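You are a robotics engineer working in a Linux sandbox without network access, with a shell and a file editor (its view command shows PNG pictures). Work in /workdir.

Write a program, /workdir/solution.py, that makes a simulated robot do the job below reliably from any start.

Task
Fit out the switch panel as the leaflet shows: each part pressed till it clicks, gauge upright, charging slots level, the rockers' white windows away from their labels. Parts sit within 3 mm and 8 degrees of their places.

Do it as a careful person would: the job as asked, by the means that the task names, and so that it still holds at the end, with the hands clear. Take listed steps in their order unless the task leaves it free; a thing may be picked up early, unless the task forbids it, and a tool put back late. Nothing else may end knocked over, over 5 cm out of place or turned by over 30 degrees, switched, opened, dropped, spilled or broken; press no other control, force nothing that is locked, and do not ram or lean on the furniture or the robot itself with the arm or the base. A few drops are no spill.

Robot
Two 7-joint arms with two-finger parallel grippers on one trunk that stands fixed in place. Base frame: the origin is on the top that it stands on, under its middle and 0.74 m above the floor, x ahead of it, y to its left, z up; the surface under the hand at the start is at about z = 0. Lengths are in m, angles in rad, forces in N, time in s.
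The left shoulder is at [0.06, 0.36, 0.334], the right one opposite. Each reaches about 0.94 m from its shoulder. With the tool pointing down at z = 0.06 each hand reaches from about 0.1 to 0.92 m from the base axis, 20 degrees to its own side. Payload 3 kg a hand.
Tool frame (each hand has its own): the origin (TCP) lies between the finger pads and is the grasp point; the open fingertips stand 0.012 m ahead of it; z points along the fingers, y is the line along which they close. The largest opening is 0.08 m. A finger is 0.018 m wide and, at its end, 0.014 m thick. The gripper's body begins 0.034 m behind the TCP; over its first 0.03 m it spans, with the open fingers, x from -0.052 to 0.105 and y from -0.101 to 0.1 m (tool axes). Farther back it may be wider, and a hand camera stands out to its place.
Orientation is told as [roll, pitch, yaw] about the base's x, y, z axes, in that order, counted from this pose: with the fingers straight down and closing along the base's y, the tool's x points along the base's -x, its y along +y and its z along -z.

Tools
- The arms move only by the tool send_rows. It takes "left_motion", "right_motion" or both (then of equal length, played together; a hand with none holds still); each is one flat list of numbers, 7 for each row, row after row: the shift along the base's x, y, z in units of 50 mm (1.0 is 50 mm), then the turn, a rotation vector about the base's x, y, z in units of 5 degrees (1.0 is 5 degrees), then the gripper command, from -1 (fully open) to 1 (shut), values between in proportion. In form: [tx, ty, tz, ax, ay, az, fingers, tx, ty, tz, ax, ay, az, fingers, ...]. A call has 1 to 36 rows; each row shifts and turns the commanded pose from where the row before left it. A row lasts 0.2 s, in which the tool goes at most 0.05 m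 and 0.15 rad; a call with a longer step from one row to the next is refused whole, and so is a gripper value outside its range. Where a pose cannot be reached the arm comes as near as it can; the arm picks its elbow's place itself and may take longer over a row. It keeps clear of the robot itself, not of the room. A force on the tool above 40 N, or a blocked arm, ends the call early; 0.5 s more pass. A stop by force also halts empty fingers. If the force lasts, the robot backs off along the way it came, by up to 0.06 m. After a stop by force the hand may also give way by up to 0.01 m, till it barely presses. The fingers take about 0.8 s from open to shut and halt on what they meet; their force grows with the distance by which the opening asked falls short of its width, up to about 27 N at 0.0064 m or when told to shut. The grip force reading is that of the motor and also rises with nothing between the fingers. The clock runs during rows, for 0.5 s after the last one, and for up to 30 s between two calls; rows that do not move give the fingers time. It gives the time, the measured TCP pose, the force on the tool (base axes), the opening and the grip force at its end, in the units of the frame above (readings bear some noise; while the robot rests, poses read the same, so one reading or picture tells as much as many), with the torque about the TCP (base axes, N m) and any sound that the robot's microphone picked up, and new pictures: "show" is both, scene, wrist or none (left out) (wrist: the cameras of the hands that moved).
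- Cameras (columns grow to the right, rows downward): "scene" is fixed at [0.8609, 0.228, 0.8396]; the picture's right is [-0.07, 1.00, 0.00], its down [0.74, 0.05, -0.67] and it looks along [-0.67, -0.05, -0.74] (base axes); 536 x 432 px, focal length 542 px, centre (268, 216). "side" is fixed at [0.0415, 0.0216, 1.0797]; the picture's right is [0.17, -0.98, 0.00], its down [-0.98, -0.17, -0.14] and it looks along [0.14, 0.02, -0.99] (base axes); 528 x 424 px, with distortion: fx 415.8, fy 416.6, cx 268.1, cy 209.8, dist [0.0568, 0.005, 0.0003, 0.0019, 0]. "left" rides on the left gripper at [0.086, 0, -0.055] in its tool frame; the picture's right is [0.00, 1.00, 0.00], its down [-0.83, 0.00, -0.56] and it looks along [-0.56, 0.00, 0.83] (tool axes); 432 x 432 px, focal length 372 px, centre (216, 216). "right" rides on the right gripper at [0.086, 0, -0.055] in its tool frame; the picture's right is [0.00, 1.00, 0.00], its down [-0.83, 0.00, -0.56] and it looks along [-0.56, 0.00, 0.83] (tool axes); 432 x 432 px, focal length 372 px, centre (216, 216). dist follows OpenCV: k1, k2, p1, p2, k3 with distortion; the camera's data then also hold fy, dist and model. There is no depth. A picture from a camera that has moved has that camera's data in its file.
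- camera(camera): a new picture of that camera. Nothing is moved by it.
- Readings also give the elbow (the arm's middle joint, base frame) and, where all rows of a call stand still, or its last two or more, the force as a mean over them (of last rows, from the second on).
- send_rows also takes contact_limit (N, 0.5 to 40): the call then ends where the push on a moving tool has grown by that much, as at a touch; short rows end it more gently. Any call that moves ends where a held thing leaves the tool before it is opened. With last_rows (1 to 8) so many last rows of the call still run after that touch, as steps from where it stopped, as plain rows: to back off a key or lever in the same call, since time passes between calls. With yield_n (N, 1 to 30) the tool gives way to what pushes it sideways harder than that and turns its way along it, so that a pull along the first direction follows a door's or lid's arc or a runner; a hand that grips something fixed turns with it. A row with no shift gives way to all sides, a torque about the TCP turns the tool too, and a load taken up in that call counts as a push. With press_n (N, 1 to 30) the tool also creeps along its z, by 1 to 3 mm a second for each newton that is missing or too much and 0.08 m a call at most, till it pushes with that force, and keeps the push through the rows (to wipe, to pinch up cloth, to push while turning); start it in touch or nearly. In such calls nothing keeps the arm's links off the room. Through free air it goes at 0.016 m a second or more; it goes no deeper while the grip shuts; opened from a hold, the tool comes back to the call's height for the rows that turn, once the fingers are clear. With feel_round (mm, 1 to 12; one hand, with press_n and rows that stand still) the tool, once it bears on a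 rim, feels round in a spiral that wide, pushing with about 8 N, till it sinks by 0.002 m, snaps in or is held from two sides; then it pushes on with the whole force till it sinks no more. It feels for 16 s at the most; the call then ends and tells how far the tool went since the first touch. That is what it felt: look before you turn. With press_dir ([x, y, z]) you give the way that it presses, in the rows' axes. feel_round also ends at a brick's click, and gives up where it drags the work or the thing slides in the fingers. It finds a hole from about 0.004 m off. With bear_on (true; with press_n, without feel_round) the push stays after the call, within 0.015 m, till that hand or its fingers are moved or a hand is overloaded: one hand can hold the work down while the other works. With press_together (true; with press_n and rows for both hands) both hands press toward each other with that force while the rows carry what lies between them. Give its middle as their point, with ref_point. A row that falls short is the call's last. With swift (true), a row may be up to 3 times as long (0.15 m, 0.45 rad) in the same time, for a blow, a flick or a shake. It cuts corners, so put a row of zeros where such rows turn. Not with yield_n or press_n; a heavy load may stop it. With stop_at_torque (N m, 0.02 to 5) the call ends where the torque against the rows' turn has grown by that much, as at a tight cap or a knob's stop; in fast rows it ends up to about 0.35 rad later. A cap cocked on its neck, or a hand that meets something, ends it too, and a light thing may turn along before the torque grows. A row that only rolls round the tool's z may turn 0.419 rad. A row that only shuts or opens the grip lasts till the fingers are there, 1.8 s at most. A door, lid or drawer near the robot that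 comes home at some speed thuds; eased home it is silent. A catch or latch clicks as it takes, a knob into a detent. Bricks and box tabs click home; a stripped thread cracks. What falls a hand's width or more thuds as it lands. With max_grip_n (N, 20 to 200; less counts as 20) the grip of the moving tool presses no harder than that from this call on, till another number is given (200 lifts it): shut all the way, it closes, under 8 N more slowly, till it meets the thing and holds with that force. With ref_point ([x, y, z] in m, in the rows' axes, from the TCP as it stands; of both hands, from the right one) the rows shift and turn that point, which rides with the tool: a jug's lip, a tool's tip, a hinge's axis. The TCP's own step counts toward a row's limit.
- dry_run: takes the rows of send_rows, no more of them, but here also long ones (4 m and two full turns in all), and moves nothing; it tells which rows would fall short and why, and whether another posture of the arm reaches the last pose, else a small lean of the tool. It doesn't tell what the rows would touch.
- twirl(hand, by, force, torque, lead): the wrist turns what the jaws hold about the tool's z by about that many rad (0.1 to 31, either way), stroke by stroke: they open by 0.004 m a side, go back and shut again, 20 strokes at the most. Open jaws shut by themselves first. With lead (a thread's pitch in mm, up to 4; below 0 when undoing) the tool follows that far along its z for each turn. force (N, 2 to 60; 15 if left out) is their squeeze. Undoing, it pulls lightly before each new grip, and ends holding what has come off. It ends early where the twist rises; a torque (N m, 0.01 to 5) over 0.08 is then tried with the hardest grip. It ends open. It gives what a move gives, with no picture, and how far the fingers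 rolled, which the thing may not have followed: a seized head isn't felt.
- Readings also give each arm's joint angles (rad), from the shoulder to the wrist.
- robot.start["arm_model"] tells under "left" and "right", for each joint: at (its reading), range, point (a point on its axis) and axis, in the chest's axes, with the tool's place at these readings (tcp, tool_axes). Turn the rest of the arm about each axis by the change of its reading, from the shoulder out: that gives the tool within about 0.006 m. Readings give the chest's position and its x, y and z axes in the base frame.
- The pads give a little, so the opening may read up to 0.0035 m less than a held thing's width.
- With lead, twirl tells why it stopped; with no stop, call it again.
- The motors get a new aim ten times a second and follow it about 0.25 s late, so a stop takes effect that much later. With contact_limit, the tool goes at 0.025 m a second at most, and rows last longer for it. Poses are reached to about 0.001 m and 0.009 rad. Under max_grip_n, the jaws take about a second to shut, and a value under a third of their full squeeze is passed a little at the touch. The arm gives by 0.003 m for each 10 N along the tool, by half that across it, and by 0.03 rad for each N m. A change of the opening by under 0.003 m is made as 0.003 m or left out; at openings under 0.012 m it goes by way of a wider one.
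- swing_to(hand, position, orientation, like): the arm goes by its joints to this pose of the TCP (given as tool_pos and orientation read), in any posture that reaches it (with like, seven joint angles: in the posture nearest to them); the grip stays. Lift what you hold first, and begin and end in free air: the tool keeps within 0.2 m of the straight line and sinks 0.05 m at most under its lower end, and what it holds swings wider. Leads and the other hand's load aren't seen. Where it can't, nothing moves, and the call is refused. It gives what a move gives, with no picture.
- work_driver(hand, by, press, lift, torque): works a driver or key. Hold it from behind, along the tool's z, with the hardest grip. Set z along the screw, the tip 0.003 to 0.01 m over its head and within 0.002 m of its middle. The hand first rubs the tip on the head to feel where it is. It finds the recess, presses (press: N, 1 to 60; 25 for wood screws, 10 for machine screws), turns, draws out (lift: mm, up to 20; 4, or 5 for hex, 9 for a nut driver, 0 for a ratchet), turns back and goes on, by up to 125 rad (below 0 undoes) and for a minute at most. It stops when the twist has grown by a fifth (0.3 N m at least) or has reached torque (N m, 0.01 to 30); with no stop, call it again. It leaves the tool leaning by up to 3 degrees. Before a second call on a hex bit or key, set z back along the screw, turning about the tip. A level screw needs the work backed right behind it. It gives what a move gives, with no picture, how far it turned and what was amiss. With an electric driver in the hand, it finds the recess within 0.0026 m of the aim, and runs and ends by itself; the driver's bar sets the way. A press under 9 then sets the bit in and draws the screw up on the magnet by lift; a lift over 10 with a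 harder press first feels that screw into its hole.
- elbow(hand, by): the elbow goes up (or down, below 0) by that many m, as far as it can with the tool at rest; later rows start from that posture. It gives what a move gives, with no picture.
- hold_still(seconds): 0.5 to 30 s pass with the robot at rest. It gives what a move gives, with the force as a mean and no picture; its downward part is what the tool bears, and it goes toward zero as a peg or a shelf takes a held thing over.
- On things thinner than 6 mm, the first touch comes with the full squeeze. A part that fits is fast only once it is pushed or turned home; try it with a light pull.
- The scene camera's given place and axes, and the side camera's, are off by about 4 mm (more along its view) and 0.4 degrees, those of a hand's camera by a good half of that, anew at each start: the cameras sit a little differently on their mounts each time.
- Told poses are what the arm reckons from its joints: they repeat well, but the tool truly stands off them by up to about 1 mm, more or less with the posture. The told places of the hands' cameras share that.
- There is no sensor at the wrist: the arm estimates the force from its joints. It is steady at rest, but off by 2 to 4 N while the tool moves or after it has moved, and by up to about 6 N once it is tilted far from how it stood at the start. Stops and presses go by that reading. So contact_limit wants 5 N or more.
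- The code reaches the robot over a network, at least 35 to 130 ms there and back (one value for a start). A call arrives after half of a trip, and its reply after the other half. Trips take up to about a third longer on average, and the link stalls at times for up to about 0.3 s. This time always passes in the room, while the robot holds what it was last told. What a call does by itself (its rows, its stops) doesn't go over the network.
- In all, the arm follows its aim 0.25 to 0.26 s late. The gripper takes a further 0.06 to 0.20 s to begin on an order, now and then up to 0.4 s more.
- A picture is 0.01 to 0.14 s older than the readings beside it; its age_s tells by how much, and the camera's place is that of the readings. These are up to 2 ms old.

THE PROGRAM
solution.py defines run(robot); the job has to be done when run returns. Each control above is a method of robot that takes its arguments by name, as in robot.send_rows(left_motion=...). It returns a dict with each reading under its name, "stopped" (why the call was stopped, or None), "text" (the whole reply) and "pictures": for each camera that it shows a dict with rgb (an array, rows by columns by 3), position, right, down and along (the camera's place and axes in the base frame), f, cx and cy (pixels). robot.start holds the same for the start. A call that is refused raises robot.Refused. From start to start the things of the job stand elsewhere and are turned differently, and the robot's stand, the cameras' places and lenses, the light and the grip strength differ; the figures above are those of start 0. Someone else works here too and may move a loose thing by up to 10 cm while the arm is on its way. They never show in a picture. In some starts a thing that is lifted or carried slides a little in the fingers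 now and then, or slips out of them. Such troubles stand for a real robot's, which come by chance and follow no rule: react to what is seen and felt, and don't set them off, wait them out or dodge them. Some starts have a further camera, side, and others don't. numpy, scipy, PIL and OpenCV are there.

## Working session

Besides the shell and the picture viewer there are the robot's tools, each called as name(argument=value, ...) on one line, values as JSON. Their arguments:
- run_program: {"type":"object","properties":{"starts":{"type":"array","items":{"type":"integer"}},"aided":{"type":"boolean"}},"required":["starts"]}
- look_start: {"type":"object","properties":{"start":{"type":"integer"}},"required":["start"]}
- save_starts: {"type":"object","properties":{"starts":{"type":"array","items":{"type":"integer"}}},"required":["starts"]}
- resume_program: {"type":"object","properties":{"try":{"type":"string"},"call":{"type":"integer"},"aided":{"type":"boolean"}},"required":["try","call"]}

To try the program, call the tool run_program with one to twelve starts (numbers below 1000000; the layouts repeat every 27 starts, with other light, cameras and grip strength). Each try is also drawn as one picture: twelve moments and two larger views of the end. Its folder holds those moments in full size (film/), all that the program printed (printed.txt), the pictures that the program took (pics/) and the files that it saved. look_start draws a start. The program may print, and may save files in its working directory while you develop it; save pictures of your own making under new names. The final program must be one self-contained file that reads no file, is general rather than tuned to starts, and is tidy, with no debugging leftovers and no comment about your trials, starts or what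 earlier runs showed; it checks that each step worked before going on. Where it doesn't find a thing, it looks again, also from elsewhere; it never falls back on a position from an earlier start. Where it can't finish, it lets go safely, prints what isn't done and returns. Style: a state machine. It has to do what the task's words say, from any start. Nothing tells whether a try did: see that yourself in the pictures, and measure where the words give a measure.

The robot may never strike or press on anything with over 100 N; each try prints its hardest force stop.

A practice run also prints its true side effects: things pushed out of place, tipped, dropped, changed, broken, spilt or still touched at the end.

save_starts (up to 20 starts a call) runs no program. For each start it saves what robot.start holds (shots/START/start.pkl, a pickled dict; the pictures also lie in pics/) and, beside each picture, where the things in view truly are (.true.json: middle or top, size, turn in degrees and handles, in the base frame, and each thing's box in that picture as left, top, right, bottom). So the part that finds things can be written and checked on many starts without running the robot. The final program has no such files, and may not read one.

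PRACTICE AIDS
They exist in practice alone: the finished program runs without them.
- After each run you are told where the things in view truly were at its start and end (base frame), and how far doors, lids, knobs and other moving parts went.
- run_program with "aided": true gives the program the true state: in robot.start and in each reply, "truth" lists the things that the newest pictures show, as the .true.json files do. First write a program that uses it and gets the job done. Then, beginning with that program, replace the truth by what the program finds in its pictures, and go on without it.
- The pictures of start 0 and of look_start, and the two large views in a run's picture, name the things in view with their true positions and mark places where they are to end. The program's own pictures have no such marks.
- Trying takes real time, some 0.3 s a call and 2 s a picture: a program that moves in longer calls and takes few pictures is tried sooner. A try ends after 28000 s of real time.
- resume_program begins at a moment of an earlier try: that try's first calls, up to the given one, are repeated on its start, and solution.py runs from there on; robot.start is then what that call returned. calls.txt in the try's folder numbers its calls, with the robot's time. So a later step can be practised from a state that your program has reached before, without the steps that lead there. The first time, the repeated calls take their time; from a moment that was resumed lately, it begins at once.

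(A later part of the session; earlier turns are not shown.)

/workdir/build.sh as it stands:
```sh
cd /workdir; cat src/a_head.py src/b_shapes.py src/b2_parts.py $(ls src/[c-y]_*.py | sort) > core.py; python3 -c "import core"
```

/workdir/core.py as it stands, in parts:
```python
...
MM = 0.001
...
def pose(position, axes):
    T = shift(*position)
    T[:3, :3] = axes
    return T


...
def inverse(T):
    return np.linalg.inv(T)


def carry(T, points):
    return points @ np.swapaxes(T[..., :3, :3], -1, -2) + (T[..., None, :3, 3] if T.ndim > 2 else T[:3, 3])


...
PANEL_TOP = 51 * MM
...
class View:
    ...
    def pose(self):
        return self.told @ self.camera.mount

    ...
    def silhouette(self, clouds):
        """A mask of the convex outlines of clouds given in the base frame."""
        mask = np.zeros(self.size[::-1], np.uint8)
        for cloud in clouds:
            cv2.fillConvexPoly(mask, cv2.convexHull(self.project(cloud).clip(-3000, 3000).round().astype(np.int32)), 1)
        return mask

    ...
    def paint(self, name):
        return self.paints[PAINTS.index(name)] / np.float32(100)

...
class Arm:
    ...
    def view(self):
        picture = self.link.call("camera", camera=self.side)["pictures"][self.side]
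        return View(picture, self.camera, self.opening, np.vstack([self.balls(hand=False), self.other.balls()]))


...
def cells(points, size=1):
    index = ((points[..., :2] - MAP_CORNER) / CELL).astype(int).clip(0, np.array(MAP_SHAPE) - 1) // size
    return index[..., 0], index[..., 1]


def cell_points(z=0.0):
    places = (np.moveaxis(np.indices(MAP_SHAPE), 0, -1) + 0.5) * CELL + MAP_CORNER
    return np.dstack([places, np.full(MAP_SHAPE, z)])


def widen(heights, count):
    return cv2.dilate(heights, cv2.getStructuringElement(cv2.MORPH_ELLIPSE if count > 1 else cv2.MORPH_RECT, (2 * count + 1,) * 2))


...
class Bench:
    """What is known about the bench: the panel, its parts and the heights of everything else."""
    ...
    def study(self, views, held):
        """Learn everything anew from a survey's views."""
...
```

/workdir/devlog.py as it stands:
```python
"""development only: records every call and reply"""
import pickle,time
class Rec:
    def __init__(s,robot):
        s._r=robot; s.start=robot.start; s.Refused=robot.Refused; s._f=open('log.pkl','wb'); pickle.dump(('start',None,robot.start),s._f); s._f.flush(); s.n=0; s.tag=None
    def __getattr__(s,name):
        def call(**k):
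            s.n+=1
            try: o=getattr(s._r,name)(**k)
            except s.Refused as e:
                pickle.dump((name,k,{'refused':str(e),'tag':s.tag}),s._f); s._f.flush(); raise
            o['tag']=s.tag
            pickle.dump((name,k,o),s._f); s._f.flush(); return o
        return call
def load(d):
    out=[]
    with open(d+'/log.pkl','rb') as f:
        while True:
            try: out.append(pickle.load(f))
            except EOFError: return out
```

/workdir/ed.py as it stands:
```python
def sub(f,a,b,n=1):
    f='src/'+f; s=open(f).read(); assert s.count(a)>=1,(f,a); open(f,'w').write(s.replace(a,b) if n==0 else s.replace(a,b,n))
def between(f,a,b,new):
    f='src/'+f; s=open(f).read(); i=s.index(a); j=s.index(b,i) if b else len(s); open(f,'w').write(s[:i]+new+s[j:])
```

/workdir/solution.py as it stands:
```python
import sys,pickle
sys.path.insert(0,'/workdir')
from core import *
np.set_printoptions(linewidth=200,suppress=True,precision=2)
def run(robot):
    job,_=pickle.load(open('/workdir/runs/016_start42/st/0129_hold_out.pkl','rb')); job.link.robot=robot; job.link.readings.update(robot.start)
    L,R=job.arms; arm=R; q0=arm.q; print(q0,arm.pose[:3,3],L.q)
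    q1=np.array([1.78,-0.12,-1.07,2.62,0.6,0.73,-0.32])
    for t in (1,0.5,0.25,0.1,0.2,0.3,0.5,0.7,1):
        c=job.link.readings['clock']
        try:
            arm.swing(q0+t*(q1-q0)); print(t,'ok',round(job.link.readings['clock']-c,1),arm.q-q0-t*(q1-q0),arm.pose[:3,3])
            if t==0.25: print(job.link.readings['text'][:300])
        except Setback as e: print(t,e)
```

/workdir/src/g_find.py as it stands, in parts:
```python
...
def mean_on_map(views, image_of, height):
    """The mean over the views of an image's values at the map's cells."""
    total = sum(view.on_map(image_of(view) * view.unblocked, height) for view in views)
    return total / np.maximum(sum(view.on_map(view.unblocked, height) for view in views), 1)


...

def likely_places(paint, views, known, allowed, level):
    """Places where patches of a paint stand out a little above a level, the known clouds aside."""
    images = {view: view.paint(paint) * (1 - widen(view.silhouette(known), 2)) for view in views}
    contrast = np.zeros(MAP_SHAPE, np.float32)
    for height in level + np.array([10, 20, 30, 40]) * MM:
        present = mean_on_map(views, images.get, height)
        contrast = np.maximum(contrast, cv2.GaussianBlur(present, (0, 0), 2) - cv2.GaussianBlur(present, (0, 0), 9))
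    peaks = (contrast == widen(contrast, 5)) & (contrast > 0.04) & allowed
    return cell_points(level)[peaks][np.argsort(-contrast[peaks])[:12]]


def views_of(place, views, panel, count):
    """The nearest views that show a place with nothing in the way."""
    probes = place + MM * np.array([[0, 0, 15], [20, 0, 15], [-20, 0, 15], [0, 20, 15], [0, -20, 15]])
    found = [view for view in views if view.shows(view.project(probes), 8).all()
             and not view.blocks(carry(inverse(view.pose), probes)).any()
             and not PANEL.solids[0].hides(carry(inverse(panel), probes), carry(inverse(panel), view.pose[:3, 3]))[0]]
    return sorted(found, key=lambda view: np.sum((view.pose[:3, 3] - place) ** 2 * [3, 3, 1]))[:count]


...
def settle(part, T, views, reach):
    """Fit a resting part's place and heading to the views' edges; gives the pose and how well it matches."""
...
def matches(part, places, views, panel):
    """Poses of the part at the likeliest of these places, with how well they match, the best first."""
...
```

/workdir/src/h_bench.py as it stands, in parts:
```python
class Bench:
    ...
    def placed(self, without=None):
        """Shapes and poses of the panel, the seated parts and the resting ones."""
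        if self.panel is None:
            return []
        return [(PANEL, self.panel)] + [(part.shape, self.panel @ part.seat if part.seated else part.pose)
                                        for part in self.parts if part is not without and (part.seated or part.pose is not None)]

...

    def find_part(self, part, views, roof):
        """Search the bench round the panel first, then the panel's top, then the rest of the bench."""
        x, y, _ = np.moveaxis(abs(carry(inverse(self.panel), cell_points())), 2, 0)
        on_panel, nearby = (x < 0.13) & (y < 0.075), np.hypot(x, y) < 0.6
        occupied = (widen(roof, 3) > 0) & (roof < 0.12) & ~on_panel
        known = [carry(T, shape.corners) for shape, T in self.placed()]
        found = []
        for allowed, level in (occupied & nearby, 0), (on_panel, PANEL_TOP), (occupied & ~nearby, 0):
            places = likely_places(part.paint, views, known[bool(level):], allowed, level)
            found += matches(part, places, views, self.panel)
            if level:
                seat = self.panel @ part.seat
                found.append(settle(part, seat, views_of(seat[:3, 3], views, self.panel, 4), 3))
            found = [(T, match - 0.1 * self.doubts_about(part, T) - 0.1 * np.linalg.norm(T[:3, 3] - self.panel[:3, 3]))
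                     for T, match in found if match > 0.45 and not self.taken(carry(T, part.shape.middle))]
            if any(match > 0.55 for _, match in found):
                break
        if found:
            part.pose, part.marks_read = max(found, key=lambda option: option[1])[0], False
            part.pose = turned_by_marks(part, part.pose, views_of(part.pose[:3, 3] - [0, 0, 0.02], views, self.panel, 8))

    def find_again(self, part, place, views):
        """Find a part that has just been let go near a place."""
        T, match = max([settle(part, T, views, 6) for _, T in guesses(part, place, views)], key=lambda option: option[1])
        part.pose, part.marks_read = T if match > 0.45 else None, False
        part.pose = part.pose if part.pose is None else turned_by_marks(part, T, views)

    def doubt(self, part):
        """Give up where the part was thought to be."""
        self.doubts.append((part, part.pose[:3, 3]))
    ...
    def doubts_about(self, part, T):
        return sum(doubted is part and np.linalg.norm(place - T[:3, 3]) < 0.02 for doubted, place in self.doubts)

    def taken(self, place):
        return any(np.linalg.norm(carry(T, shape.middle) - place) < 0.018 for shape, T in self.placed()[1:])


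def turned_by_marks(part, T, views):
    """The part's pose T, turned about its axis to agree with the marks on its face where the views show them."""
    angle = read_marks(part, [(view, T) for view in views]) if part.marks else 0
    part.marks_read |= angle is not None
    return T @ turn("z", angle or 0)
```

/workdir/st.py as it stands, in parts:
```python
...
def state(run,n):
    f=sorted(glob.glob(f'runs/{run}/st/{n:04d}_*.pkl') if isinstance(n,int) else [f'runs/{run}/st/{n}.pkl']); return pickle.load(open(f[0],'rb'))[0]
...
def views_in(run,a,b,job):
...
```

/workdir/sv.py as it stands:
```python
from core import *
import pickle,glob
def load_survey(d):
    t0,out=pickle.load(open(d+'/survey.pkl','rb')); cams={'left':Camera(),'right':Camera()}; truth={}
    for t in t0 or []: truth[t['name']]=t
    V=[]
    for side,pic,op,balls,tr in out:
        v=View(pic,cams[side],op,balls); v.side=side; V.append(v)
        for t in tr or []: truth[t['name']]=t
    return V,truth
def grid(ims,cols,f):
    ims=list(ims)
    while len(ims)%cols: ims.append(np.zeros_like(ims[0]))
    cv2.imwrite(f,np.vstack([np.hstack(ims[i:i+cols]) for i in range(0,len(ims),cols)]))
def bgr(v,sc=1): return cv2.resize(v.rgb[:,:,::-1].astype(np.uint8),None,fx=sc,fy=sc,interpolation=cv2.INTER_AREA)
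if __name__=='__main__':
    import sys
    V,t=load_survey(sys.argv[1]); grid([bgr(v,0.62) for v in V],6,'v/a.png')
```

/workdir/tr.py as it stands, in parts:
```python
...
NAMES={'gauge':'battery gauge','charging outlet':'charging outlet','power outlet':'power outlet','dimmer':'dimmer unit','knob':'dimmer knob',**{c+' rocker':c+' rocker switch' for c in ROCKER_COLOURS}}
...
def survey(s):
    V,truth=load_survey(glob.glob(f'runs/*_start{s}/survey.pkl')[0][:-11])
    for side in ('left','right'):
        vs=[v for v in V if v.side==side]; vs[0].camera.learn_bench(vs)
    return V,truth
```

```bash
cd /workdir && cat > /tmp/e1.py <<'EOF'
import sys; sys.path.insert(0,'/workdir')
from ed import *
between('src/g_find.py','def likely_places(','def views_of(','''def stand_out(image, size, surroundings):
    return cv2.GaussianBlur(image, (0, 0), size) - cv2.GaussianBlur(image, (0, 0), surroundings)


def patches(paint, views, known, level):
    """How much patches of a paint stand out a little above a level, the known clouds aside."""
    images = {view: view.paint(paint) * (1 - widen(view.silhouette(known), 2)) for view in views}
    return np.max([stand_out(mean_on_map(views, images.get, level + height), 2, 9) for height in np.array([10, 20, 30, 40]) * MM], 0)


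def likely_places(score, allowed, handicap, level):
    """The allowed places at which a score peaks, the likeliest first."""
    peaks = (score == widen(score, 5)) & (score > 0.04) & allowed
    return cell_points(level)[peaks][np.argsort((handicap - score)[peaks])]


''')
between('src/h_bench.py','    def find_part(','    def find_again(','''    def find_part(self, part, views, roof):
        """Search the likeliest places on the bench first, then the panel's top, then less likely places."""
        x, y, _ = np.moveaxis(abs(carry(inverse(self.panel), cell_points())), 2, 0)
        on_panel, remote = (x < 0.13) & (y < 0.075), np.maximum(np.hypot(x, y) - 0.3, 0)
        if part.last_place is not None:
            remote = np.minimum(remote + 0.2, np.maximum(np.linalg.norm((cell_points() - part.last_place)[..., :2], axis=2) - 0.1, 0))
        known, seat = [carry(T, shape.corners) for shape, T in self.placed()], self.panel @ part.seat
        score = patches(part.paint, views, known, 0) + 0.5 * stand_out(np.float32(roof > 0.012), 3, 10)
        places = likely_places(score, (widen(roof, 3) > 0) & (roof < 0.12) & ~on_panel, 0.6 * remote, 0)

        def searches():
            yield matches(part, places[:12], views, self.panel)
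            on_top = likely_places(patches(part.paint, views, known[1:], PANEL_TOP), on_panel, 0, PANEL_TOP)
            yield matches(part, on_top[:12], views, self.panel) + [settle(part, seat, views_of(seat[:3, 3], views, self.panel, 4), 3)]
            yield matches(part, places[12:24], views, self.panel)
            yield matches(part, places[24:36], views, self.panel)

        best = 0.42
        for found in searches():
            for T, match in found:
                match -= 0.1 * self.doubts_about(part, T) + 0.25 * remote[cells(T[:3, 3])]
                if match > best and not self.taken(carry(T, part.shape.middle), part):
                    best, part.pose, part.marks_read = match, T, False
            if best > 0.58:
                break
        if part.pose is not None:
            part.pose = turned_by_marks(part, part.pose, views_of(part.pose[:3, 3] - [0, 0, 0.02], views, self.panel, 8))

''')
sub('src/h_bench.py','''    def taken(self, place):
        return any(np.linalg.norm(carry(T, shape.middle) - place) < 0.018 for shape, T in self.placed()[1:])''','''    def taken(self, place, part):
        return any(np.linalg.norm(carry(T, shape.middle) - place) < 0.018 for shape, T in self.placed(part)[1:])''')
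EOF
python3 /tmp/e1.py; export OPENBLAS_NUM_THREADS=1; sh build.sh; cat t23.py; cat t46.py; cat st.py; ls v | head -80; ls runs
```

```text
from tr import *
import sys,time
class R:
    start=pickle.load(open('shots/0/start.pkl','rb'))
def world(s):
    f=f'v/bench{s}.pkl'
    import os
    b=Bench()
    if os.path.exists(f) and 'fresh' not in sys.argv:
        b.panel,b.roof,ps=pickle.load(open(f,'rb'))
        for p,(a,c) in zip(b.parts,ps): p.pose,p.seat=a,c
    else:
        V,truth=survey(s); b.study(V,[]); pickle.dump((b.panel,b.roof,[(p.pose,p.seat) for p in b.parts]),open(f,'wb'))
    L=Link(R); A=[Arm(L,s) for s in ('left','right')]; A[0].other,A[1].other=A[1],A[0]
    return b,A
if __name__=='__main__':
  for s in [int(a) for a in sys.argv[1:] if a.isdigit()]:
    b,A=world(s); out=[]
    for p in b.parts:
        if p.pose is None: out.append(p.name[:3]+' MISSING'); continue
        t=time.time(); pl=Planner(b,A,p,[]); m=pl.pick(p.pose) or pl.pick(p.pose,True); extra=''
        if m and m.relay:
            extra=" RELAY"
        out.append(f'{p.name[:3]} '+(f'{m.arm.side[0]}{"H" if m.grasp.by_head else "B"} {m.cost:.1f}' if m else 'NONE')+extra+f' {time.time()-t:.0f}s'); p.seated=True
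    print(s,' | '.join(out),flush=True)
"""ranks of the true places among the candidates"""
from st import *
import os
def cases():
    for s in list(range(27,52))+[53]:
        V,truth=survey(s); yield s,V,truth,[]
    for run in sorted(glob.glob('runs/016*')):
        T=[l.split() for l in open(run+'/trace.txt') if ' t=' in l and l[0].isdigit()]
        for a,b in zip(T,T[1:]):
            if a[2]=='survey' and int(a[0])>10 and int(a[0])<400 or a[2]=='survey' and '28' in run and int(a[0])>10:
                job=state(run[5:],f'{int(b[0]):04d}_{b[2]}'); V,truth=views_in(run[5:],int(a[0]),int(b[0]),job); yield run[-2:]+'/'+a[0],V,truth,[p.name for p in job.bench.seated]
out=[]
for i,(s,V,truth,seated) in enumerate(cases()):
    if i%2!=int(sys.argv[1]): continue
    b=Bench(); b.find_panel(V) if not seated else setattr(b,'panel',true_panel(truth['switch panel'])); roof=carve(V); known=[carry(b.panel,PANEL.corners)]
    for p in sorted(b.parts, key=lambda part: -PAINTS.index(part.paint)):
        if p.name in seated or NAMES[p.name] not in truth: continue
        t=truth[NAMES[p.name]]
        images = {view: view.paint(p.paint) * (1 - widen(view.silhouette(known), 2)) for view in V}; contrast=0
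        for height in np.array([10, 20, 30, 40]) * MM:
            present = mean_on_map(V, images.get, height); contrast = np.maximum(contrast, cv2.GaussianBlur(present, (0, 0), 2) - cv2.GaussianBlur(present, (0, 0), 9))
        out.append((s,p.name,t['centre'],t['tilt'],contrast.astype(np.float16),roof.astype(np.float16),b.panel,[k.copy() for k in known]))
        known.append(carry(true_pose(p,t),p.shape.corners))
pickle.dump(out,open(f'v/cand{sys.argv[1]}.pkl','wb'))
from tr import *
import sys,time,devlog,glob
np.set_printoptions(linewidth=200,suppress=True,precision=3)
def state(run,n):
    f=sorted(glob.glob(f'runs/{run}/st/{n:04d}_*.pkl') if isinstance(n,int) else [f'runs/{run}/st/{n}.pkl']); return pickle.load(open(f[0],'rb'))[0]
def reliefpic(b,m,f='v/a.png',R=90):
    r=b.relief().heights; im=cv2.applyColorMap((np.minimum(cv2.dilate(r,np.ones((2,2))),0.15)/0.15*255).astype(np.uint8),cv2.COLORMAP_TURBO)
    i,j=cells(m); im=cv2.resize(im[max(i-R,0):i+R,j-R:j+R][::-1,::-1],None,fx=3,fy=3,interpolation=cv2.INTER_NEAREST); cv2.imwrite(f,im); return im
def views_in(run,a,b,job):
    L=devlog.load('runs/'+run); st={}; V=[]; arms={x.side:x for x in job.arms}; truth={}
    for i,(name,k,o) in enumerate(L[:b+1]):
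        st.update(o)
        if name=='camera' and i>=a:
            job.link.readings.update(st); arm=arms[k['camera']]
            V.append(View(o['pictures'][arm.side],arm.camera,arm.opening,np.vstack([arm.balls(hand=False),arm.other.balls()]))); V[-1].n=i
            for t in o.get('truth') or []: truth[t['name']]=t
    return V,truth
a.png
b.png
bench27.pkl
bench28.pkl
bench29.pkl
bench30.pkl
bench31.pkl
bench32.pkl
bench33.pkl
bench34.pkl
bench35.pkl
bench36.pkl
bench37.pkl
bench38.pkl
bench39.pkl
bench40.pkl
bench41.pkl
bench42.pkl
bench43.pkl
bench44.pkl
bench45.pkl
bench46.pkl
bench47.pkl
bench48.pkl
bench49.pkl
bench50.pkl
bench51.pkl
bench53.pkl
cand0.pkl
cand1.pkl
fing.pkl
held.pkl
o0
o1
o1.txt
o2.txt
paints.pkl
plan_a.txt
plan_b.txt
prof
rec.pkl
scene0.png
scene1.png
scene2.png
side0.png
side1.png
side2.png
swings.pkl
003_start0
004_start0
005_start0
006_start6
007_start6
008_start13
009_start0
010_start0
011_start0
012_start27
012_start28
013_start29
013_start30
013_start31
013_start32
013_start33
013_start34
013_start35
013_start36
013_start37
013_start38
013_start39
013_start40
014_start41
014_start42
014_start43
014_start44
014_start45
014_start46
014_start47
014_start48
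014_start49
014_start50
014_start51
014_start53
015_start28
015_start42
016_start28
016_start31
016_start33
016_start38
016_start42
016_start47
017_start42
018_start42Traceback (most recent call last):
  File "/tmp/e1.py", line 3, in <module>
    between('src/g_find.py','def likely_places(','def views_of(','''def stand_out(image, size, surroundings):
    ~~~~~~~^^^^^^^^^^^^^^^^^^^^^^^^^^^^^^^^^^^^^^^^^^^^^^^^^^^^^^^^^^^^^^^^^^^^^^^^^^^^^^^^^^^^^^^^^^^^^^^^^^
        return cv2.GaussianBlur(image, (0, 0), size) - cv2.GaussianBlur(image, (0, 0), surroundings)
        ^^^^^^^^^^^^^^^^^^^^^^^^^^^^^^^^^^^^^^^^^^^^^^^^^^^^^^^^^^^^^^^^^^^^^^^^^^^^^^^^^^^^^^^^^^^^
    ...<13 lines>...
    
    
    ''')
    ^^^^
  File "/workdir/ed.py", line 4, in between
    f='src/'+f; s=open(f).read(); i=s.index(a); j=s.index(b,i) if b else len(s); open(f,'w').write(s[:i]+new+s[j:])
                  ~~~~^^^
FileNotFoundError: [Errno 2] No such file or directory: 'src/src/g_find.py'
```

```bash
cd /workdir && sed -i "s#'src/#'#g" /tmp/e1.py && python3 /tmp/e1.py; export OPENBLAS_NUM_THREADS=1; sh build.sh; cat tr.py; cat > t48.py <<'EOF'
"""study on all recorded surveys against the truth"""
from st import *
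import os,core
def cases():
    for s in list(range(27,52))+[53]:
        yield s,(lambda s=s:(*survey(s),None))
    for run in sorted(glob.glob('runs/016*')):
        T=[l.split() for l in open(run+'/trace.txt') if ' t=' in l and l[0].isdigit()]
        for a,b in zip(T,T[1:]):
            if a[2]=='survey' and int(a[0])>10 and int(a[0])<400 or a[2]=='survey' and '28' in run and int(a[0])>10:
                def f(run=run,a=a,b=b):
                    job=state(run[5:],f'{int(b[0]):04d}_{b[2]}'); return (*views_in(run[5:],int(a[0]),int(b[0]),job),job)
                yield run[-2:]+'/'+a[0],f
for i,(s,f) in enumerate(cases()):
    if i%2!=int(sys.argv[1]): continue
    V,truth,job=f(); b=Bench(); t0=time.time()
    if job:
        b.panel=job.bench.panel
        for p,o in zip(b.parts,job.bench.parts): p.seated,p.seat=o.seated,o.seat
    b.study(V,[]); out=[]
    for p in b.parts:
        if p.seated or NAMES[p.name] not in truth: continue
        if p.pose is None: out.append(p.name+' MISSING'); continue
        e=np.linalg.norm(carry(p.pose,p.shape.middle)-truth[NAMES[p.name]]['centre'])
        if e>0.005: out.append(f'{p.name} {e*1e3:.0f}')
    if not job: pickle.dump((b.panel,b.roof,[(p.pose,p.seat) for p in b.parts]),open(f'v/bench{s}.pkl','wb'))
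    print(s,f'{time.time()-t0:.0f}s',out,flush=True)
EOF
(python3 t48.py 0 > v/o1.txt 2>&1 & python3 t48.py 1 > v/o2.txt 2>&1; wait); cat v/o1.txt v/o2.txt
```

```text
"""dev: truth helpers"""
from sv import *
NAMES={'gauge':'battery gauge','charging outlet':'charging outlet','power outlet':'power outlet','dimmer':'dimmer unit','knob':'dimmer knob',**{c+' rocker':c+' rocker switch' for c in ROCKER_COLOURS}}
def true_pose(part,t): return shift(*t['centre'])@turn('z',(t['yaw']+(180 if t['tilt'] else 0))*DEG)@turn('y',t['tilt']*DEG)@shift(*-part.shape.middle)
def true_panel(t): return shift(*t['centre'][:2],PANEL_TOP)@turn('z',t['yaw']*DEG)
def survey(s):
    V,truth=load_survey(glob.glob(f'runs/*_start{s}/survey.pkl')[0][:-11])
    for side in ('left','right'):
        vs=[v for v in V if v.side==side]; vs[0].camera.learn_bench(vs)
    return V,truth
27 23s []
29 23s []
31 22s []
33 23s []
35 23s []
37 24s []
39 24s []
41 23s []
43 23s []
45 24s []
47 23s []
49 24s []
51 24s []
28/478 9s []
31/370 18s []
38/211 19s []
38/307 19s []
28 23s []
30 22s []
32 22s []
34 23s []
36 23s []
38 24s []
40 27s []
42 23s []
44 23s []
46 23s []
48 23s []
50 24s []
53 29s []
31/95 20s []
38/64 24s []
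38/261 19s []
```

```bash
cd /workdir && cat > dev_solution.py <<'EOF'
import sys
sys.path.insert(0,'/workdir')
import devrun
def run(robot):
    devrun.run(robot,stop=lambda job,name: job.setbacks>5)
EOF
cp dev_solution.py solution.py
```

```text
(no output)
```

run_program(starts=[31,33,38,32,34,35,36,37], aided=true)

```text
start 31: the program did not end by itself; ended at 89 s after 66 calls; force stops 0; side effects: none; picture: runs/019_start31/film.png
truly, at the start (base frame, m): switch panel middle [0.279, 0.173, 0.026], turned -88.0 degrees; battery gauge middle [0.428, 0.181, 0.02], turned 93.0 degrees; charging outlet middle [0.181, -0.026, 0.021], turned -15.0 degrees; power outlet middle [0.266, -0.03, 0.015], turned -180.0 degrees; dimmer unit middle [0.448, 0.069, 0.016], turned 158.0 degrees; dimmer knob middle [0.335, -0.124, 0.01], turned -138.0 degrees; yellow rocker switch middle [0.418, 0.275, 0.012], turned 45.0 degrees; blue rocker switch middle [0.088, 0.196, 0.012], turned 59.0 degrees; green rocker switch middle [0.088, 0.125, 0.012], turned 12.0 degrees; red rocker switch middle [0.351, 0.374, 0.012], turned 63.0 degrees; leaflet middle [0.599, 0.185, 0.133], turned -90.0 degrees; red hose tail middle [0.381, 0.64, 0.031], turned -90.0 degrees; strainer bowl middle [0.3, 0.555, 0.028], turned -90.0 degrees; yellow hose tail middle [0.327, 0.64, 0.031], turned -90.0 degrees; hose tail holder middle [0.3, 0.64, 0.01], turned -90.0 degrees; strainer screen middle [0.22, 0.555, 0.026], turned -90.0 degrees
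truly, at the end (base frame, m): switch panel middle [0.279, 0.173, 0.026], turned -88.0 degrees; battery gauge middle [0.428, 0.181, 0.02], turned 93.0 degrees; charging outlet middle [0.181, -0.026, 0.021], turned -15.0 degrees; power outlet middle [0.266, -0.03, 0.015], turned -180.0 degrees; dimmer unit middle [0.448, 0.069, 0.016], turned 158.0 degrees; dimmer knob middle [0.335, -0.124, 0.01], turned -138.0 degrees; yellow rocker switch middle [0.418, 0.275, 0.012], turned 45.0 degrees; blue rocker switch middle [0.088, 0.196, 0.012], turned 59.0 degrees; green rocker switch middle [0.088, 0.125, 0.012], turned 12.0 degrees; red rocker switch middle [0.351, 0.374, 0.012], turned 63.0 degrees
truly, parts that move: label printer cover turns from 0 (shut) to 110 (open) degrees: -0 at the start, -0 to -0 on the way, -0 at the end; multimeter dial turns from 0 (shut) to 120 (open) degrees: 0 at the start, 0 to 0 on the way, 0 at the end

start 33: the program ran to its end; ended at 1038 s after 629 calls; force stops 0; side effects: none; picture: runs/019_start33/film.png
truly, at the start (base frame, m): switch panel middle [0.27, -0.015, 0.026], turned -90.0 degrees; battery gauge middle [0.272, -0.255, 0.02], turned 107.0 degrees; charging outlet middle [0.142, 0.069, 0.021], turned -22.0 degrees; power outlet middle [0.428, -0.054, 0.015], turned 26.0 degrees; dimmer unit middle [0.197, -0.281, 0.016], turned -67.0 degrees; dimmer knob middle [0.396, -0.266, 0.01], turned -89.0 degrees; yellow rocker switch middle [0.21, 0.252, 0.012], turned 166.0 degrees; blue rocker switch middle [0.374, -0.198, 0.012], turned -147.0 degrees; green rocker switch middle [0.203, 0.182, 0.012], turned -88.0 degrees; red rocker switch middle [0.386, 0.014, 0.012], turned -10.0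 degrees; red hose tail middle [0.381, 0.44, 0.031], turned -90.0 degrees; leaflet middle [0.593, 0.027, 0.133], turned -89.0 degrees; yellow hose tail middle [0.327, 0.44, 0.031], turned -90.0 degrees; strainer bowl middle [0.3, 0.355, 0.028], turned -90.0 degrees; leaflet middle [0.599, 0.7, 0.133], turned -90.0 degrees; hose tail holder middle [0.3, 0.44, 0.01], turned -90.0 degrees
truly, at the end (base frame, m): switch panel middle [0.269, -0.012, 0.026], turned -91.0 degrees; battery gauge middle [0.306, 0.073, 0.043], turned -91.0 degrees; charging outlet middle [0.305, 0.002, 0.042], turned -90.0 degrees; power outlet middle [0.304, -0.053, 0.042], turned 111.0 degrees; dimmer unit middle [0.304, -0.109, 0.051], turned 89.0 degrees; dimmer knob middle [0.304, -0.109, 0.07], turned -176.0 degrees; yellow rocker switch middle [0.242, 0.072, 0.046], turned -90.0 degrees; blue rocker switch middle [0.241, 0.016, 0.046], turned -91.0 degrees; green rocker switch middle [0.241, -0.04, 0.046], turned -91.0 degrees; red rocker switch middle [0.24, -0.096, 0.046], turned -91.0 degrees
gauge: clicked, 0.5 mm and 1.3 degrees from its place
charging outlet: clicked, 0.8 mm and 1.4 degrees from its place
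power outlet: clicked, 1.3 mm and 0.9 degrees from its place
Setback: the right arm did not arrive: stopped in row 2 (right hand): the force on the tool changed by as much as was asked; the commanded pose now lies on the row's line, as far along as the tool got.
dimmer: clicked, 0.3 mm and 0.4 degrees from its place
knob: clicked, 0.2 mm and 0.3 degrees from its place
red rocker: clicked, 0.9 mm and 0.5 degrees from its place
green rocker: clicked, 0.5 mm and 1.0 degrees from its place
blue rocker: clicked, 0.6 mm and 1.3 degrees from its place
yellow rocker: clicked, 0.5 mm and 1.2 degrees from its place
All parts are fitted and have clicked.

start 38: the program ran to its end; ended at 1275 s after 798 calls; force stops 0; side effects: none; picture: runs/019_start38/film.png
truly, at the start (base frame, m): switch panel middle [0.213, 0.045, 0.026], turned 177.0 degrees; battery gauge middle [0.233, -0.136, 0.02], turned 2.0 degrees; charging outlet middle [0.27, -0.208, 0.021], turned -66.0 degrees; power outlet middle [0.364, -0.192, 0.015], turned -79.0 degrees; dimmer unit middle [0.35, -0.12, 0.016], turned 31.0 degrees; dimmer knob middle [0.099, -0.079, 0.01], turned -44.0 degrees; yellow rocker switch middle [0.309, 0.224, 0.012], turned -135.0 degrees; blue rocker switch middle [0.396, -0.007, 0.012], turned -149.0 degrees; green rocker switch middle [0.177, 0.221, 0.012], turned -83.0 degrees; red rocker switch middle [0.254, 0.339, 0.012], turned 85.0 degrees; heat gun switch middle [0.817, -0.074, 0.219], turned to -24.0 degrees (shut -24.0, open 24.0); bench rag middle [0.85, -0.207, 0.162], its own corners [[0.95, -0.238, 0.161], [0.95, -0.237, 0.163], [0.753, -0.236, 0.163], [0.751, -0.236, 0.161]], 66% lying open; heat gun middle [0.842, -0.007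, 0.193], turned 82.0 degrees; leaflet middle [0.549, 0.035, 0.133], turned -90.0 degrees; multimeter middle [0.88, 0.24, 0.177], turned 90.0 degrees; red hose tail middle [0.331, 0.49, 0.031], turned -90.0 degrees
truly, at the end (base frame, m): switch panel middle [0.213, 0.043, 0.026], turned 177.0 degrees; battery gauge middle [0.297, 0.003, 0.043], turned 177.0 degrees; charging outlet middle [0.227, 0.006, 0.042], turned 177.0 degrees; power outlet middle [0.172, 0.009, 0.042], turned 71.0 degrees; dimmer unit middle [0.116, 0.012, 0.051], turned 177.0 degrees; dimmer knob middle [0.116, 0.012, 0.07], turned 0.0 degrees; yellow rocker switch middle [0.299, 0.067, 0.046], turned 177.0 degrees; blue rocker switch middle [0.243, 0.07, 0.046], turned 177.0 degrees; green rocker switch middle [0.187, 0.073, 0.046], turned 177.0 degrees; red rocker switch middle [0.131, 0.075, 0.046], turned 177.0 degrees
truly, parts that move: heat gun switch turns from -24 (shut) to 24 (open) degrees: -24 at the start, -24 to -24 on the way, -24 at the end; crimper release valve turns from 0 (shut) to 90 (open) degrees: 0 at the start, 0 to 0 on the way, 0 at the end
gauge: clicked, 1.4 mm and 0.1 degrees from its place
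charging outlet: clicked, 1.2 mm and 1.6 degrees from its place
power outlet: clicked, 1.1 mm and 0.9 degrees from its place
dimmer: clicked, 0.7 mm and 0.3 degrees from its place
knob: clicked, 0.1 mm and 0.4 degrees from its place
red rocker: clicked, 1.2 mm and 1.0 degrees from its place
Setback: the green rocker slipped out of the left hand.
green rocker: clicked, 1.0 mm and 0.5 degrees from its place
Setback: the blue rocker is not where it was.
blue rocker: clicked, 1.3 mm and 0.7 degrees from its place
yellow rocker: clicked, 0.8 mm and 2.4 degrees from its place
All parts are fitted and have clicked.

start 32: the program ran to its end; ended at 1453 s after 915 calls; force stops 3, the hardest at 47 N; side effects: none; picture: runs/019_start32/film.png
truly, at the start (base frame, m): switch panel middle [0.293, -0.134, 0.026], turned -1.0 degrees; battery gauge middle [0.467, -0.3, 0.02], turned -6.0 degrees; charging outlet middle [0.319, 0.1, 0.021], turned -150.0 degrees; power outlet middle [0.304, -0.354, 0.015], turned 131.0 degrees; dimmer unit middle [0.465, -0.403, 0.016], turned 122.0 degrees; dimmer knob middle [0.291, 0.032, 0.01], turned 177.0 degrees; yellow rocker switch middle [0.349, 0.189, 0.012], turned 169.0 degrees; blue rocker switch middle [0.233, 0.004, 0.012], turned -34.0 degrees; green rocker switch middle [0.103, 0.215, 0.012], turned 58.0 degrees; red rocker switch middle [0.42, 0.18, 0.012], turned -22.0 degrees; leaflet middle [0.562, -0.029, 0.133], turned -89.0 degrees; rack upright middle [0.267, -0.428, 0.058], turned -90.0 degrees; red hose tail middle [0.381, 0.39, 0.031], turned -90.0 degrees; strainer bowl middle [0.3, 0.305, 0.028], turned -90.0 degrees; rack back board middle [0.39, -0.545, 0.049], turned -90.0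 degrees; rack upright middle [0.267, -0.48, 0.058], turned -90.0 degrees
truly, at the end (base frame, m): switch panel middle [0.291, -0.135, 0.026], turned -1.0 degrees; battery gauge middle [0.206, -0.098, 0.043], turned -1.0 degrees; charging outlet middle [0.277, -0.099, 0.042], turned 179.0 degrees; power outlet middle [0.332, -0.1, 0.042], turned -4.0 degrees; dimmer unit middle [0.388, -0.101, 0.051], turned -2.0 degrees; dimmer knob middle [0.388, -0.101, 0.07], turned 179.0 degrees; yellow rocker switch middle [0.349, 0.189, 0.012], turned 169.0 degrees; blue rocker switch middle [0.318, -0.164, 0.046], turned -1.0 degrees; red rocker switch middle [0.374, -0.165, 0.046], turned -1.0 degrees; leaflet middle [0.562, -0.029, 0.133], turned -89.0 degrees; rack upright middle [0.267, -0.428, 0.058], turned -90.0 degrees; rack upright middle [0.267, -0.48, 0.058], turned -90.0 degrees; upright holder middle [0.26, -0.48, 0.012], turned -90.0 degrees; rack upright middle [0.267, -0.532, 0.058], turned -90.0 degrees; rack back board middle [0.39, -0.545, 0.049], turned -90.0 degrees; back board holder middle [0.39, -0.545, 0.012], turned -90.0 degrees
truly, parts that move: multimeter dial turns from 0 (shut) to 120 (open) degrees: -0 at the start, -0 to -0 on the way, -0 at the end; crimper pump lever turns from 0 (shut) to 40 (open) degrees: -0 at the start, -0 to -0 on the way, -0 at the end
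gauge: clicked, 0.6 mm and 0.6 degrees from its place
charging outlet: clicked, 2.0 mm and 0.9 degrees from its place
Setback: the power outlet does not go into its seat.
power outlet: clicked, 0.6 mm and 0.7 degrees from its place
dimmer: clicked, 1.1 mm and 0.9 degrees from its place
knob: clicked, 0.6 mm and 0.4 degrees from its place
Setback: the red rocker cannot be seated as it is held.
Setback: the red rocker does not go into its seat.
red rocker: clicked, 0.5 mm and 5.1 degrees from its place
Setback: the green rocker is not where it was.
Setback: there is no room to pick the green rocker.
Setback: the green rocker is not in sight.
Setback: there is no room to pick the green rocker.
Setback: there is no room to pick the green rocker.
green rocker: no click, 1.4 mm and 0.3 degrees from its place
green rocker: no click, 1.2 mm and 0.4 degrees from its place
green rocker: no click, 1.3 mm and 0.4 degrees from its place
Setback: the green rocker has not clicked.

start 34: the program ran to its end; ended at 1863 s after 1113 calls; force stops 1, the hardest at 40 N; side effects: none; picture: runs/019_start34/film.png
truly, at the start (base frame, m): switch panel middle [0.229, -0.037, 0.026], turned 10.0 degrees; battery gauge middle [0.131, -0.208, 0.02], turned -127.0 degrees; charging outlet middle [0.422, -0.18, 0.021], turned -59.0 degrees; power outlet middle [0.363, -0.191, 0.015], turned 90.0 degrees; dimmer unit middle [0.413, -0.064, 0.016], turned 124.0 degrees; dimmer knob middle [0.423, -0.248, 0.01], turned -140.0 degrees; yellow rocker switch middle [0.252, 0.158, 0.012], turned 114.0 degrees; blue rocker switch middle [0.149, 0.227, 0.012], turned 161.0 degrees; green rocker switch middle [0.426, 0.268, 0.012], turned 55.0 degrees; red rocker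 switch middle [0.29, 0.269, 0.012], turned -147.0 degrees; leaflet middle [0.588, 0.015, 0.133], turned -93.0 degrees; heat gun middle [0.892, -0.007, 0.193], turned 82.0 degrees; strainer bowl middle [0.3, 0.405, 0.028], turned -90.0 degrees; yellow hose tail middle [0.327, 0.49, 0.031], turned -90.0 degrees; strainer screen middle [0.22, 0.405, 0.026], turned -90.0 degrees; blue hose tail middle [0.273, 0.49, 0.031], turned -90.0 degrees
truly, at the end (base frame, m): switch panel middle [0.23, -0.037, 0.026], turned 11.0 degrees; battery gauge middle [0.139, -0.018, 0.043], turned 11.0 degrees; charging outlet middle [0.208, -0.004, 0.042], turned 11.0 degrees; power outlet middle [0.262, 0.006, 0.042], turned -167.0 degrees; dimmer unit middle [0.317, 0.017, 0.051], turned -169.0 degrees; dimmer knob middle [0.317, 0.017, 0.07], turned -137.0 degrees; yellow rocker switch middle [0.153, -0.08, 0.046], turned 12.0 degrees; blue rocker switch middle [0.208, -0.07, 0.046], turned 11.0 degrees; green rocker switch middle [0.263, -0.059, 0.046], turned 11.0 degrees; red rocker switch middle [0.318, -0.048, 0.046], turned 11.0 degrees
truly, parts that move: multimeter dial turns from 0 (shut) to 120 (open) degrees: 0 at the start, 0 to 0 on the way, 0 at the end
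Setback: the gauge slipped out of the left hand.
gauge: clicked, 1.3 mm and 0.5 degrees from its place
charging outlet: clicked, 1.2 mm and 0.4 degrees from its place
power outlet: clicked, 0.5 mm and 0.3 degrees from its place
dimmer: clicked, 1.4 mm and 0.3 degrees from its place
knob: clicked, 0.4 mm and 0.3 degrees from its place
Setback: the red rocker slipped out of the right hand.
red rocker: clicked, 0.8 mm and 1.1 degrees from its place
Setback: the green rocker slipped out of the right hand.
green rocker: clicked, 1.1 mm and 0.3 degrees from its place
Setback: the blue rocker slipped out of the left hand.
Setback: the blue rocker slipped out of the right hand.
blue rocker: clicked, 0.4 mm and 2.7 degrees from its place
Setback: the yellow rocker has to be handed over another way.
Setback: the left arm did not arrive: it fell short.
yellow rocker: clicked, 0.6 mm and 3.3 degrees from its place
All parts are fitted and have clicked.

start 35: the program ran to its end; ended at 530 s after 313 calls; force stops 0; side effects: none; picture: runs/019_start35/film.png
truly, at the start (base frame, m): switch panel middle [0.277, 0.127, 0.026], turned -177.0 degrees; battery gauge middle [0.368, -0.089, 0.02], turned 114.0 degrees; charging outlet middle [0.185, -0.126, 0.021], turned -161.0 degrees; power outlet middle [0.36, -0.167, 0.015], turned 120.0 degrees; dimmer unit middle [0.097, 0.059, 0.016], turned -81.0 degrees; dimmer knob middle [0.38, 0.007, 0.01], turned -71.0 degrees; yellow rocker switch middle [0.265, 0.259, 0.012], turned 173.0 degrees; blue rocker switch middle [0.411, 0.352, 0.012], turned -147.0 degrees; green rocker switch middle [0.372, 0.276, 0.012], turned -96.0 degrees; red rocker switch middle [0.235, 0.378, 0.012], turned 26.0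 degrees; leaflet middle [0.573, 0.049, 0.133], turned -87.0 degrees; red hose tail middle [0.381, 0.54, 0.031], turned -90.0 degrees; yellow hose tail middle [0.327, 0.54, 0.031], turned -90.0 degrees; strainer bowl middle [0.3, 0.455, 0.028], turned -90.0 degrees; hose tail holder middle [0.3, 0.54, 0.01], turned -90.0 degrees; strainer screen middle [0.22, 0.455, 0.026], turned -90.0 degrees
truly, at the end (base frame, m): switch panel middle [0.277, 0.127, 0.026], turned -177.0 degrees; battery gauge middle [0.364, 0.095, 0.043], turned -178.0 degrees; charging outlet middle [0.294, 0.092, 0.042], turned -176.0 degrees; power outlet middle [0.239, 0.089, 0.042], turned 2.0 degrees; dimmer unit middle [0.322, -0.08, 0.016], turned 29.0 degrees; dimmer knob middle [0.38, 0.007, 0.01], turned -71.0 degrees; yellow rocker switch middle [0.265, 0.259, 0.012], turned 173.0 degrees; blue rocker switch middle [0.411, 0.352, 0.012], turned -147.0 degrees; green rocker switch middle [0.372, 0.276, 0.012], turned -96.0 degrees; red rocker switch middle [0.235, 0.378, 0.012], turned 26.0 degrees; rack upright middle [0.267, -0.278, 0.058], turned -90.0 degrees; leaflet middle [0.573, 0.049, 0.133], turned -87.0 degrees; rack upright middle [0.267, -0.33, 0.058], turned -90.0 degrees; upright holder middle [0.26, -0.33, 0.012], turned -90.0 degrees; rack upright middle [0.267, -0.382, 0.058], turned -90.0 degrees; rack back board middle [0.39, -0.395, 0.049], turned -90.0 degrees
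truly, parts that move: multimeter dial turns from 0 (shut) to 120 (open) degrees: -0 at the start, -0 to -0 on the way, -0 at the end; crimper pump lever turns from 0 (shut) to 40 (open) degrees: -0 at the start, -0 to -0 on the way, -0 at the end
gauge: clicked, 0.4 mm and 0.8 degrees from its place
charging outlet: clicked, 1.8 mm and 2.2 degrees from its place
power outlet: clicked, 1.0 mm and 1.0 degrees from its place
Setback: the dimmer cannot be made out in the right hand.
Setback: the dimmer cannot be made out in the right hand.
Setback: the dimmer cannot be made out in the right hand.
Setback: the left arm did not arrive: stopped in row 2 (left hand): the force on the tool changed by as much as was asked; the commanded pose now lies on the row's line, as far along as the tool got.
Setback: the left arm did not arrive: stopped in row 2 (left hand): the force on the tool changed by as much as was asked; the commanded pose now lies on the row's line, as far along as the tool got.
Setback: the left arm did not arrive: stopped in row 2 (left hand): the force on the tool changed by as much as was asked; the commanded pose now lies on the row's line, as far along as the tool got.

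start 36: the program ran to its end; ended at 1540 s after 919 calls; force stops 1, the hardest at 40 N; side effects: none; picture: runs/019_start36/film.png
truly, at the start (base frame, m): switch panel middle [0.27, -0.015, 0.026], turned -90.0 degrees; battery gauge middle [0.31, -0.21, 0.02], turned 10.0 degrees; charging outlet middle [0.449, -0.346, 0.021], turned -97.0 degrees; power outlet middle [0.113, -0.044, 0.015], turned 138.0 degrees; dimmer unit middle [0.45, -0.21, 0.016], turned 168.0 degrees; dimmer knob middle [0.383, -0.171, 0.01], turned 7.0 degrees; yellow rocker switch middle [0.104, 0.117, 0.012], turned 48.0 degrees; blue rocker switch middle [0.263, 0.217, 0.012], turned 169.0 degrees; green rocker switch middle [0.399, 0.079, 0.012], turned -128.0 degrees; red rocker switch middle [0.148, 0.195, 0.012], turned 106.0 degrees; leaflet middle [0.579, 0.08, 0.133], turned -85.0 degrees; rack back board middle [0.39, -0.495, 0.049], turned -90.0 degrees; rack upright middle [0.267, -0.378, 0.058], turned -90.0 degrees; rack upright middle [0.267, -0.43, 0.058], turned -90.0 degrees; back board holder middle [0.39, -0.495, 0.012], turned -90.0 degrees; rack upright middle [0.267, -0.482, 0.058], turned -90.0 degrees
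truly, at the end (base frame, m): switch panel middle [0.27, -0.016, 0.026], turned -90.0 degrees; battery gauge middle [0.306, 0.07, 0.043], turned -91.0 degrees; charging outlet middle [0.306, -0.001, 0.042], turned -90.0 degrees; power outlet middle [0.306, -0.056, 0.042], turned 53.0 degrees; dimmer unit middle [0.306, -0.112, 0.051], turned -90.0 degrees; dimmer knob middle [0.306, -0.112, 0.07], turned -71.0 degrees; yellow rocker switch middle [0.242, 0.068, 0.046], turned -90.0 degrees; blue rocker switch middle [0.242, 0.012, 0.046], turned -90.0 degrees; green rocker switch middle [0.242, -0.044, 0.046], turned -90.0 degrees; red rocker switch middle [0.242, -0.1, 0.046], turned -90.0 degrees
truly, parts that move: heat gun switch turns from -24 (shut) to 24 (open) degrees: -24 at the start, -24 to -24 on the way, -24 at the end; crimper release valve turns from 0 (shut) to 90 (open) degrees: 0 at the start, 0 to 0 on the way, 0 at the end
gauge: clicked, 0.6 mm and 0.7 degrees from its place
Setback: the charging outlet slipped out of the right hand.
charging outlet: clicked, 1.9 mm and 0.6 degrees from its place
power outlet: clicked, 1.0 mm and 1.0 degrees from its place
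Setback: the right arm did not arrive: stopped in row 2 (right hand): the force on the tool changed by as much as was asked; the commanded pose now lies on the row's line, as far along as the tool got.
dimmer: clicked, 0.5 mm and 0.1 degrees from its place
knob: clicked, 0.9 mm and 0.4 degrees from its place
red rocker: clicked, 1.5 mm and 0.5 degrees from its place
Setback: the green rocker slipped out of the right hand.
Setback: the green rocker slipped out of the right hand.
green rocker: clicked, 0.9 mm and 0.5 degrees from its place
blue rocker: clicked, 1.0 mm and 0.6 degrees from its place
yellow rocker: clicked, 0.9 mm and 2.3 degrees from its place
All parts are fitted and have clicked.

start 37: the program ran to its end; ended at 140 s after 103 calls; force stops 0; side effects: none; picture: runs/019_start37/film.png
truly, at the start (base frame, m): switch panel middle [0.287, -0.167, 0.026], turned -80.0 degrees; battery gauge middle [0.231, -0.399, 0.02], turned -92.0 degrees; charging outlet middle [0.445, -0.247, 0.021], turned -105.0 degrees; power outlet middle [0.311, -0.364, 0.015], turned 58.0 degrees; dimmer unit middle [0.401, -0.354, 0.016], turned -102.0 degrees; dimmer knob middle [0.437, -0.421, 0.01], turned -155.0 degrees; yellow rocker switch middle [0.142, 0.209, 0.012], turned -11.0 degrees; blue rocker switch middle [0.322, 0.029, 0.012], turned -26.0 degrees; green rocker switch middle [0.07, -0.106, 0.012], turned 86.0 degrees; red rocker switch middle [0.197, 0.022, 0.012], turned 17.0 degrees; leaflet middle [0.599, -0.115, 0.133], turned -90.0 degrees; rack back board middle [0.39, -0.595, 0.049], turned -90.0 degrees; rack upright middle [0.267, -0.53, 0.058], turned -90.0 degrees; rack upright middle [0.267, -0.582, 0.058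], turned -90.0 degrees; rack upright middle [0.267, -0.478, 0.058], turned -90.0 degrees; heat gun cord middle [0.815, 0.154, 0.165]
truly, at the end (base frame, m): switch panel middle [0.287, -0.167, 0.026], turned -80.0 degrees; battery gauge middle [0.231, -0.399, 0.02], turned -92.0 degrees; charging outlet middle [0.445, -0.247, 0.021], turned -105.0 degrees; power outlet middle [0.311, -0.364, 0.015], turned 58.0 degrees; dimmer unit middle [0.401, -0.354, 0.016], turned -102.0 degrees; dimmer knob middle [0.437, -0.421, 0.01], turned -155.0 degrees; yellow rocker switch middle [0.142, 0.209, 0.012], turned -11.0 degrees; blue rocker switch middle [0.322, 0.029, 0.012], turned -26.0 degrees; green rocker switch middle [0.07, -0.106, 0.012], turned 86.0 degrees; red rocker switch middle [0.197, 0.022, 0.012], turned 17.0 degrees; rack upright middle [0.267, -0.478, 0.058], turned -90.0 degrees; rack upright middle [0.267, -0.53, 0.058], turned -90.0 degrees; upright holder middle [0.26, -0.53, 0.012], turned -90.0 degrees; rack upright middle [0.267, -0.582, 0.058], turned -90.0 degrees; rack back board middle [0.39, -0.595, 0.049], turned -90.0 degrees; back board holder middle [0.39, -0.595, 0.012], turned -90.0 degrees
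truly, parts that move: heat gun switch turns from -24 (shut) to 24 (open) degrees: -24 at the start, -24 to -24 on the way, -24 at the end; multimeter dial turns from 0 (shut) to 120 (open) degrees: -0 at the start, -0 to -0 on the way, -0 at the end; label printer cover turns from 0 (shut) to 110 (open) degrees: -0 at the start, -0 to -0 on the way, -0 at the end
Setback: the left arm did not arrive: it fell short.
Setback: the left arm did not arrive: it fell short.
Setback: the left arm did not arrive: it fell short.
Setback: the left arm did not arrive: it fell short.
Setback: the left arm did not arrive: it fell short.
Setback: the left arm did not arrive: it fell short.
```

```bash
cd /workdir; tail -n 12 runs/019_start31/trace.txt; tail -n 15 runs/019_start31/printed.txt; tail -n 5 runs/019_start31/calls.txt | cut -c1-250; echo; tail -n 32 runs/019_start37/trace.txt | cut -c1-200
```

```text
0 t=0/0 raise_hands [gauge]
2 t=2/2 survey [gauge]
62 83.3 s camera
63 85.4 s swing_to
64 87.4 s swing_to
65 87.5 s camera
66 89.0 s swing_to

0 t=0/0 raise_hands [gauge]
2 t=2/2 survey [gauge]
69 t=93/346 choose [gauge]
69 t=93/349 approach [gauge] left rough 10.7
   !! the left arm did not arrive: it fell short
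78 t=107/359 recover [gauge]
78 t=107/359 choose [gauge]
78 t=107/361 approach [gauge] left rough 13.9
   !! the left arm did not arrive: it fell short
83 t=112/365 recover [gauge]
83 t=112/365 choose [gauge]
83 t=112/367 approach [gauge] left rough 12.8
   !! the left arm did not arrive: it fell short
88 t=117/371 recover [gauge]
88 t=117/371 choose [gauge]
88 t=117/374 approach [gauge] left rough 18.9
   !! the left arm did not arrive: it fell short
93 t=124/379 recover [gauge]
93 t=124/379 choose [gauge]
93 t=124/386 approach [gauge] left rough 17.9
   !! the left arm did not arrive: it fell short
98 t=134/392 recover [gauge]
98 t=134/392 choose [gauge]
98 t=134/396 approach [gauge] left rough 24.0
   !! the left arm did not arrive: it fell short
103 t=140/400 recover [gauge]
103 t=140/400 choose [gauge]
```

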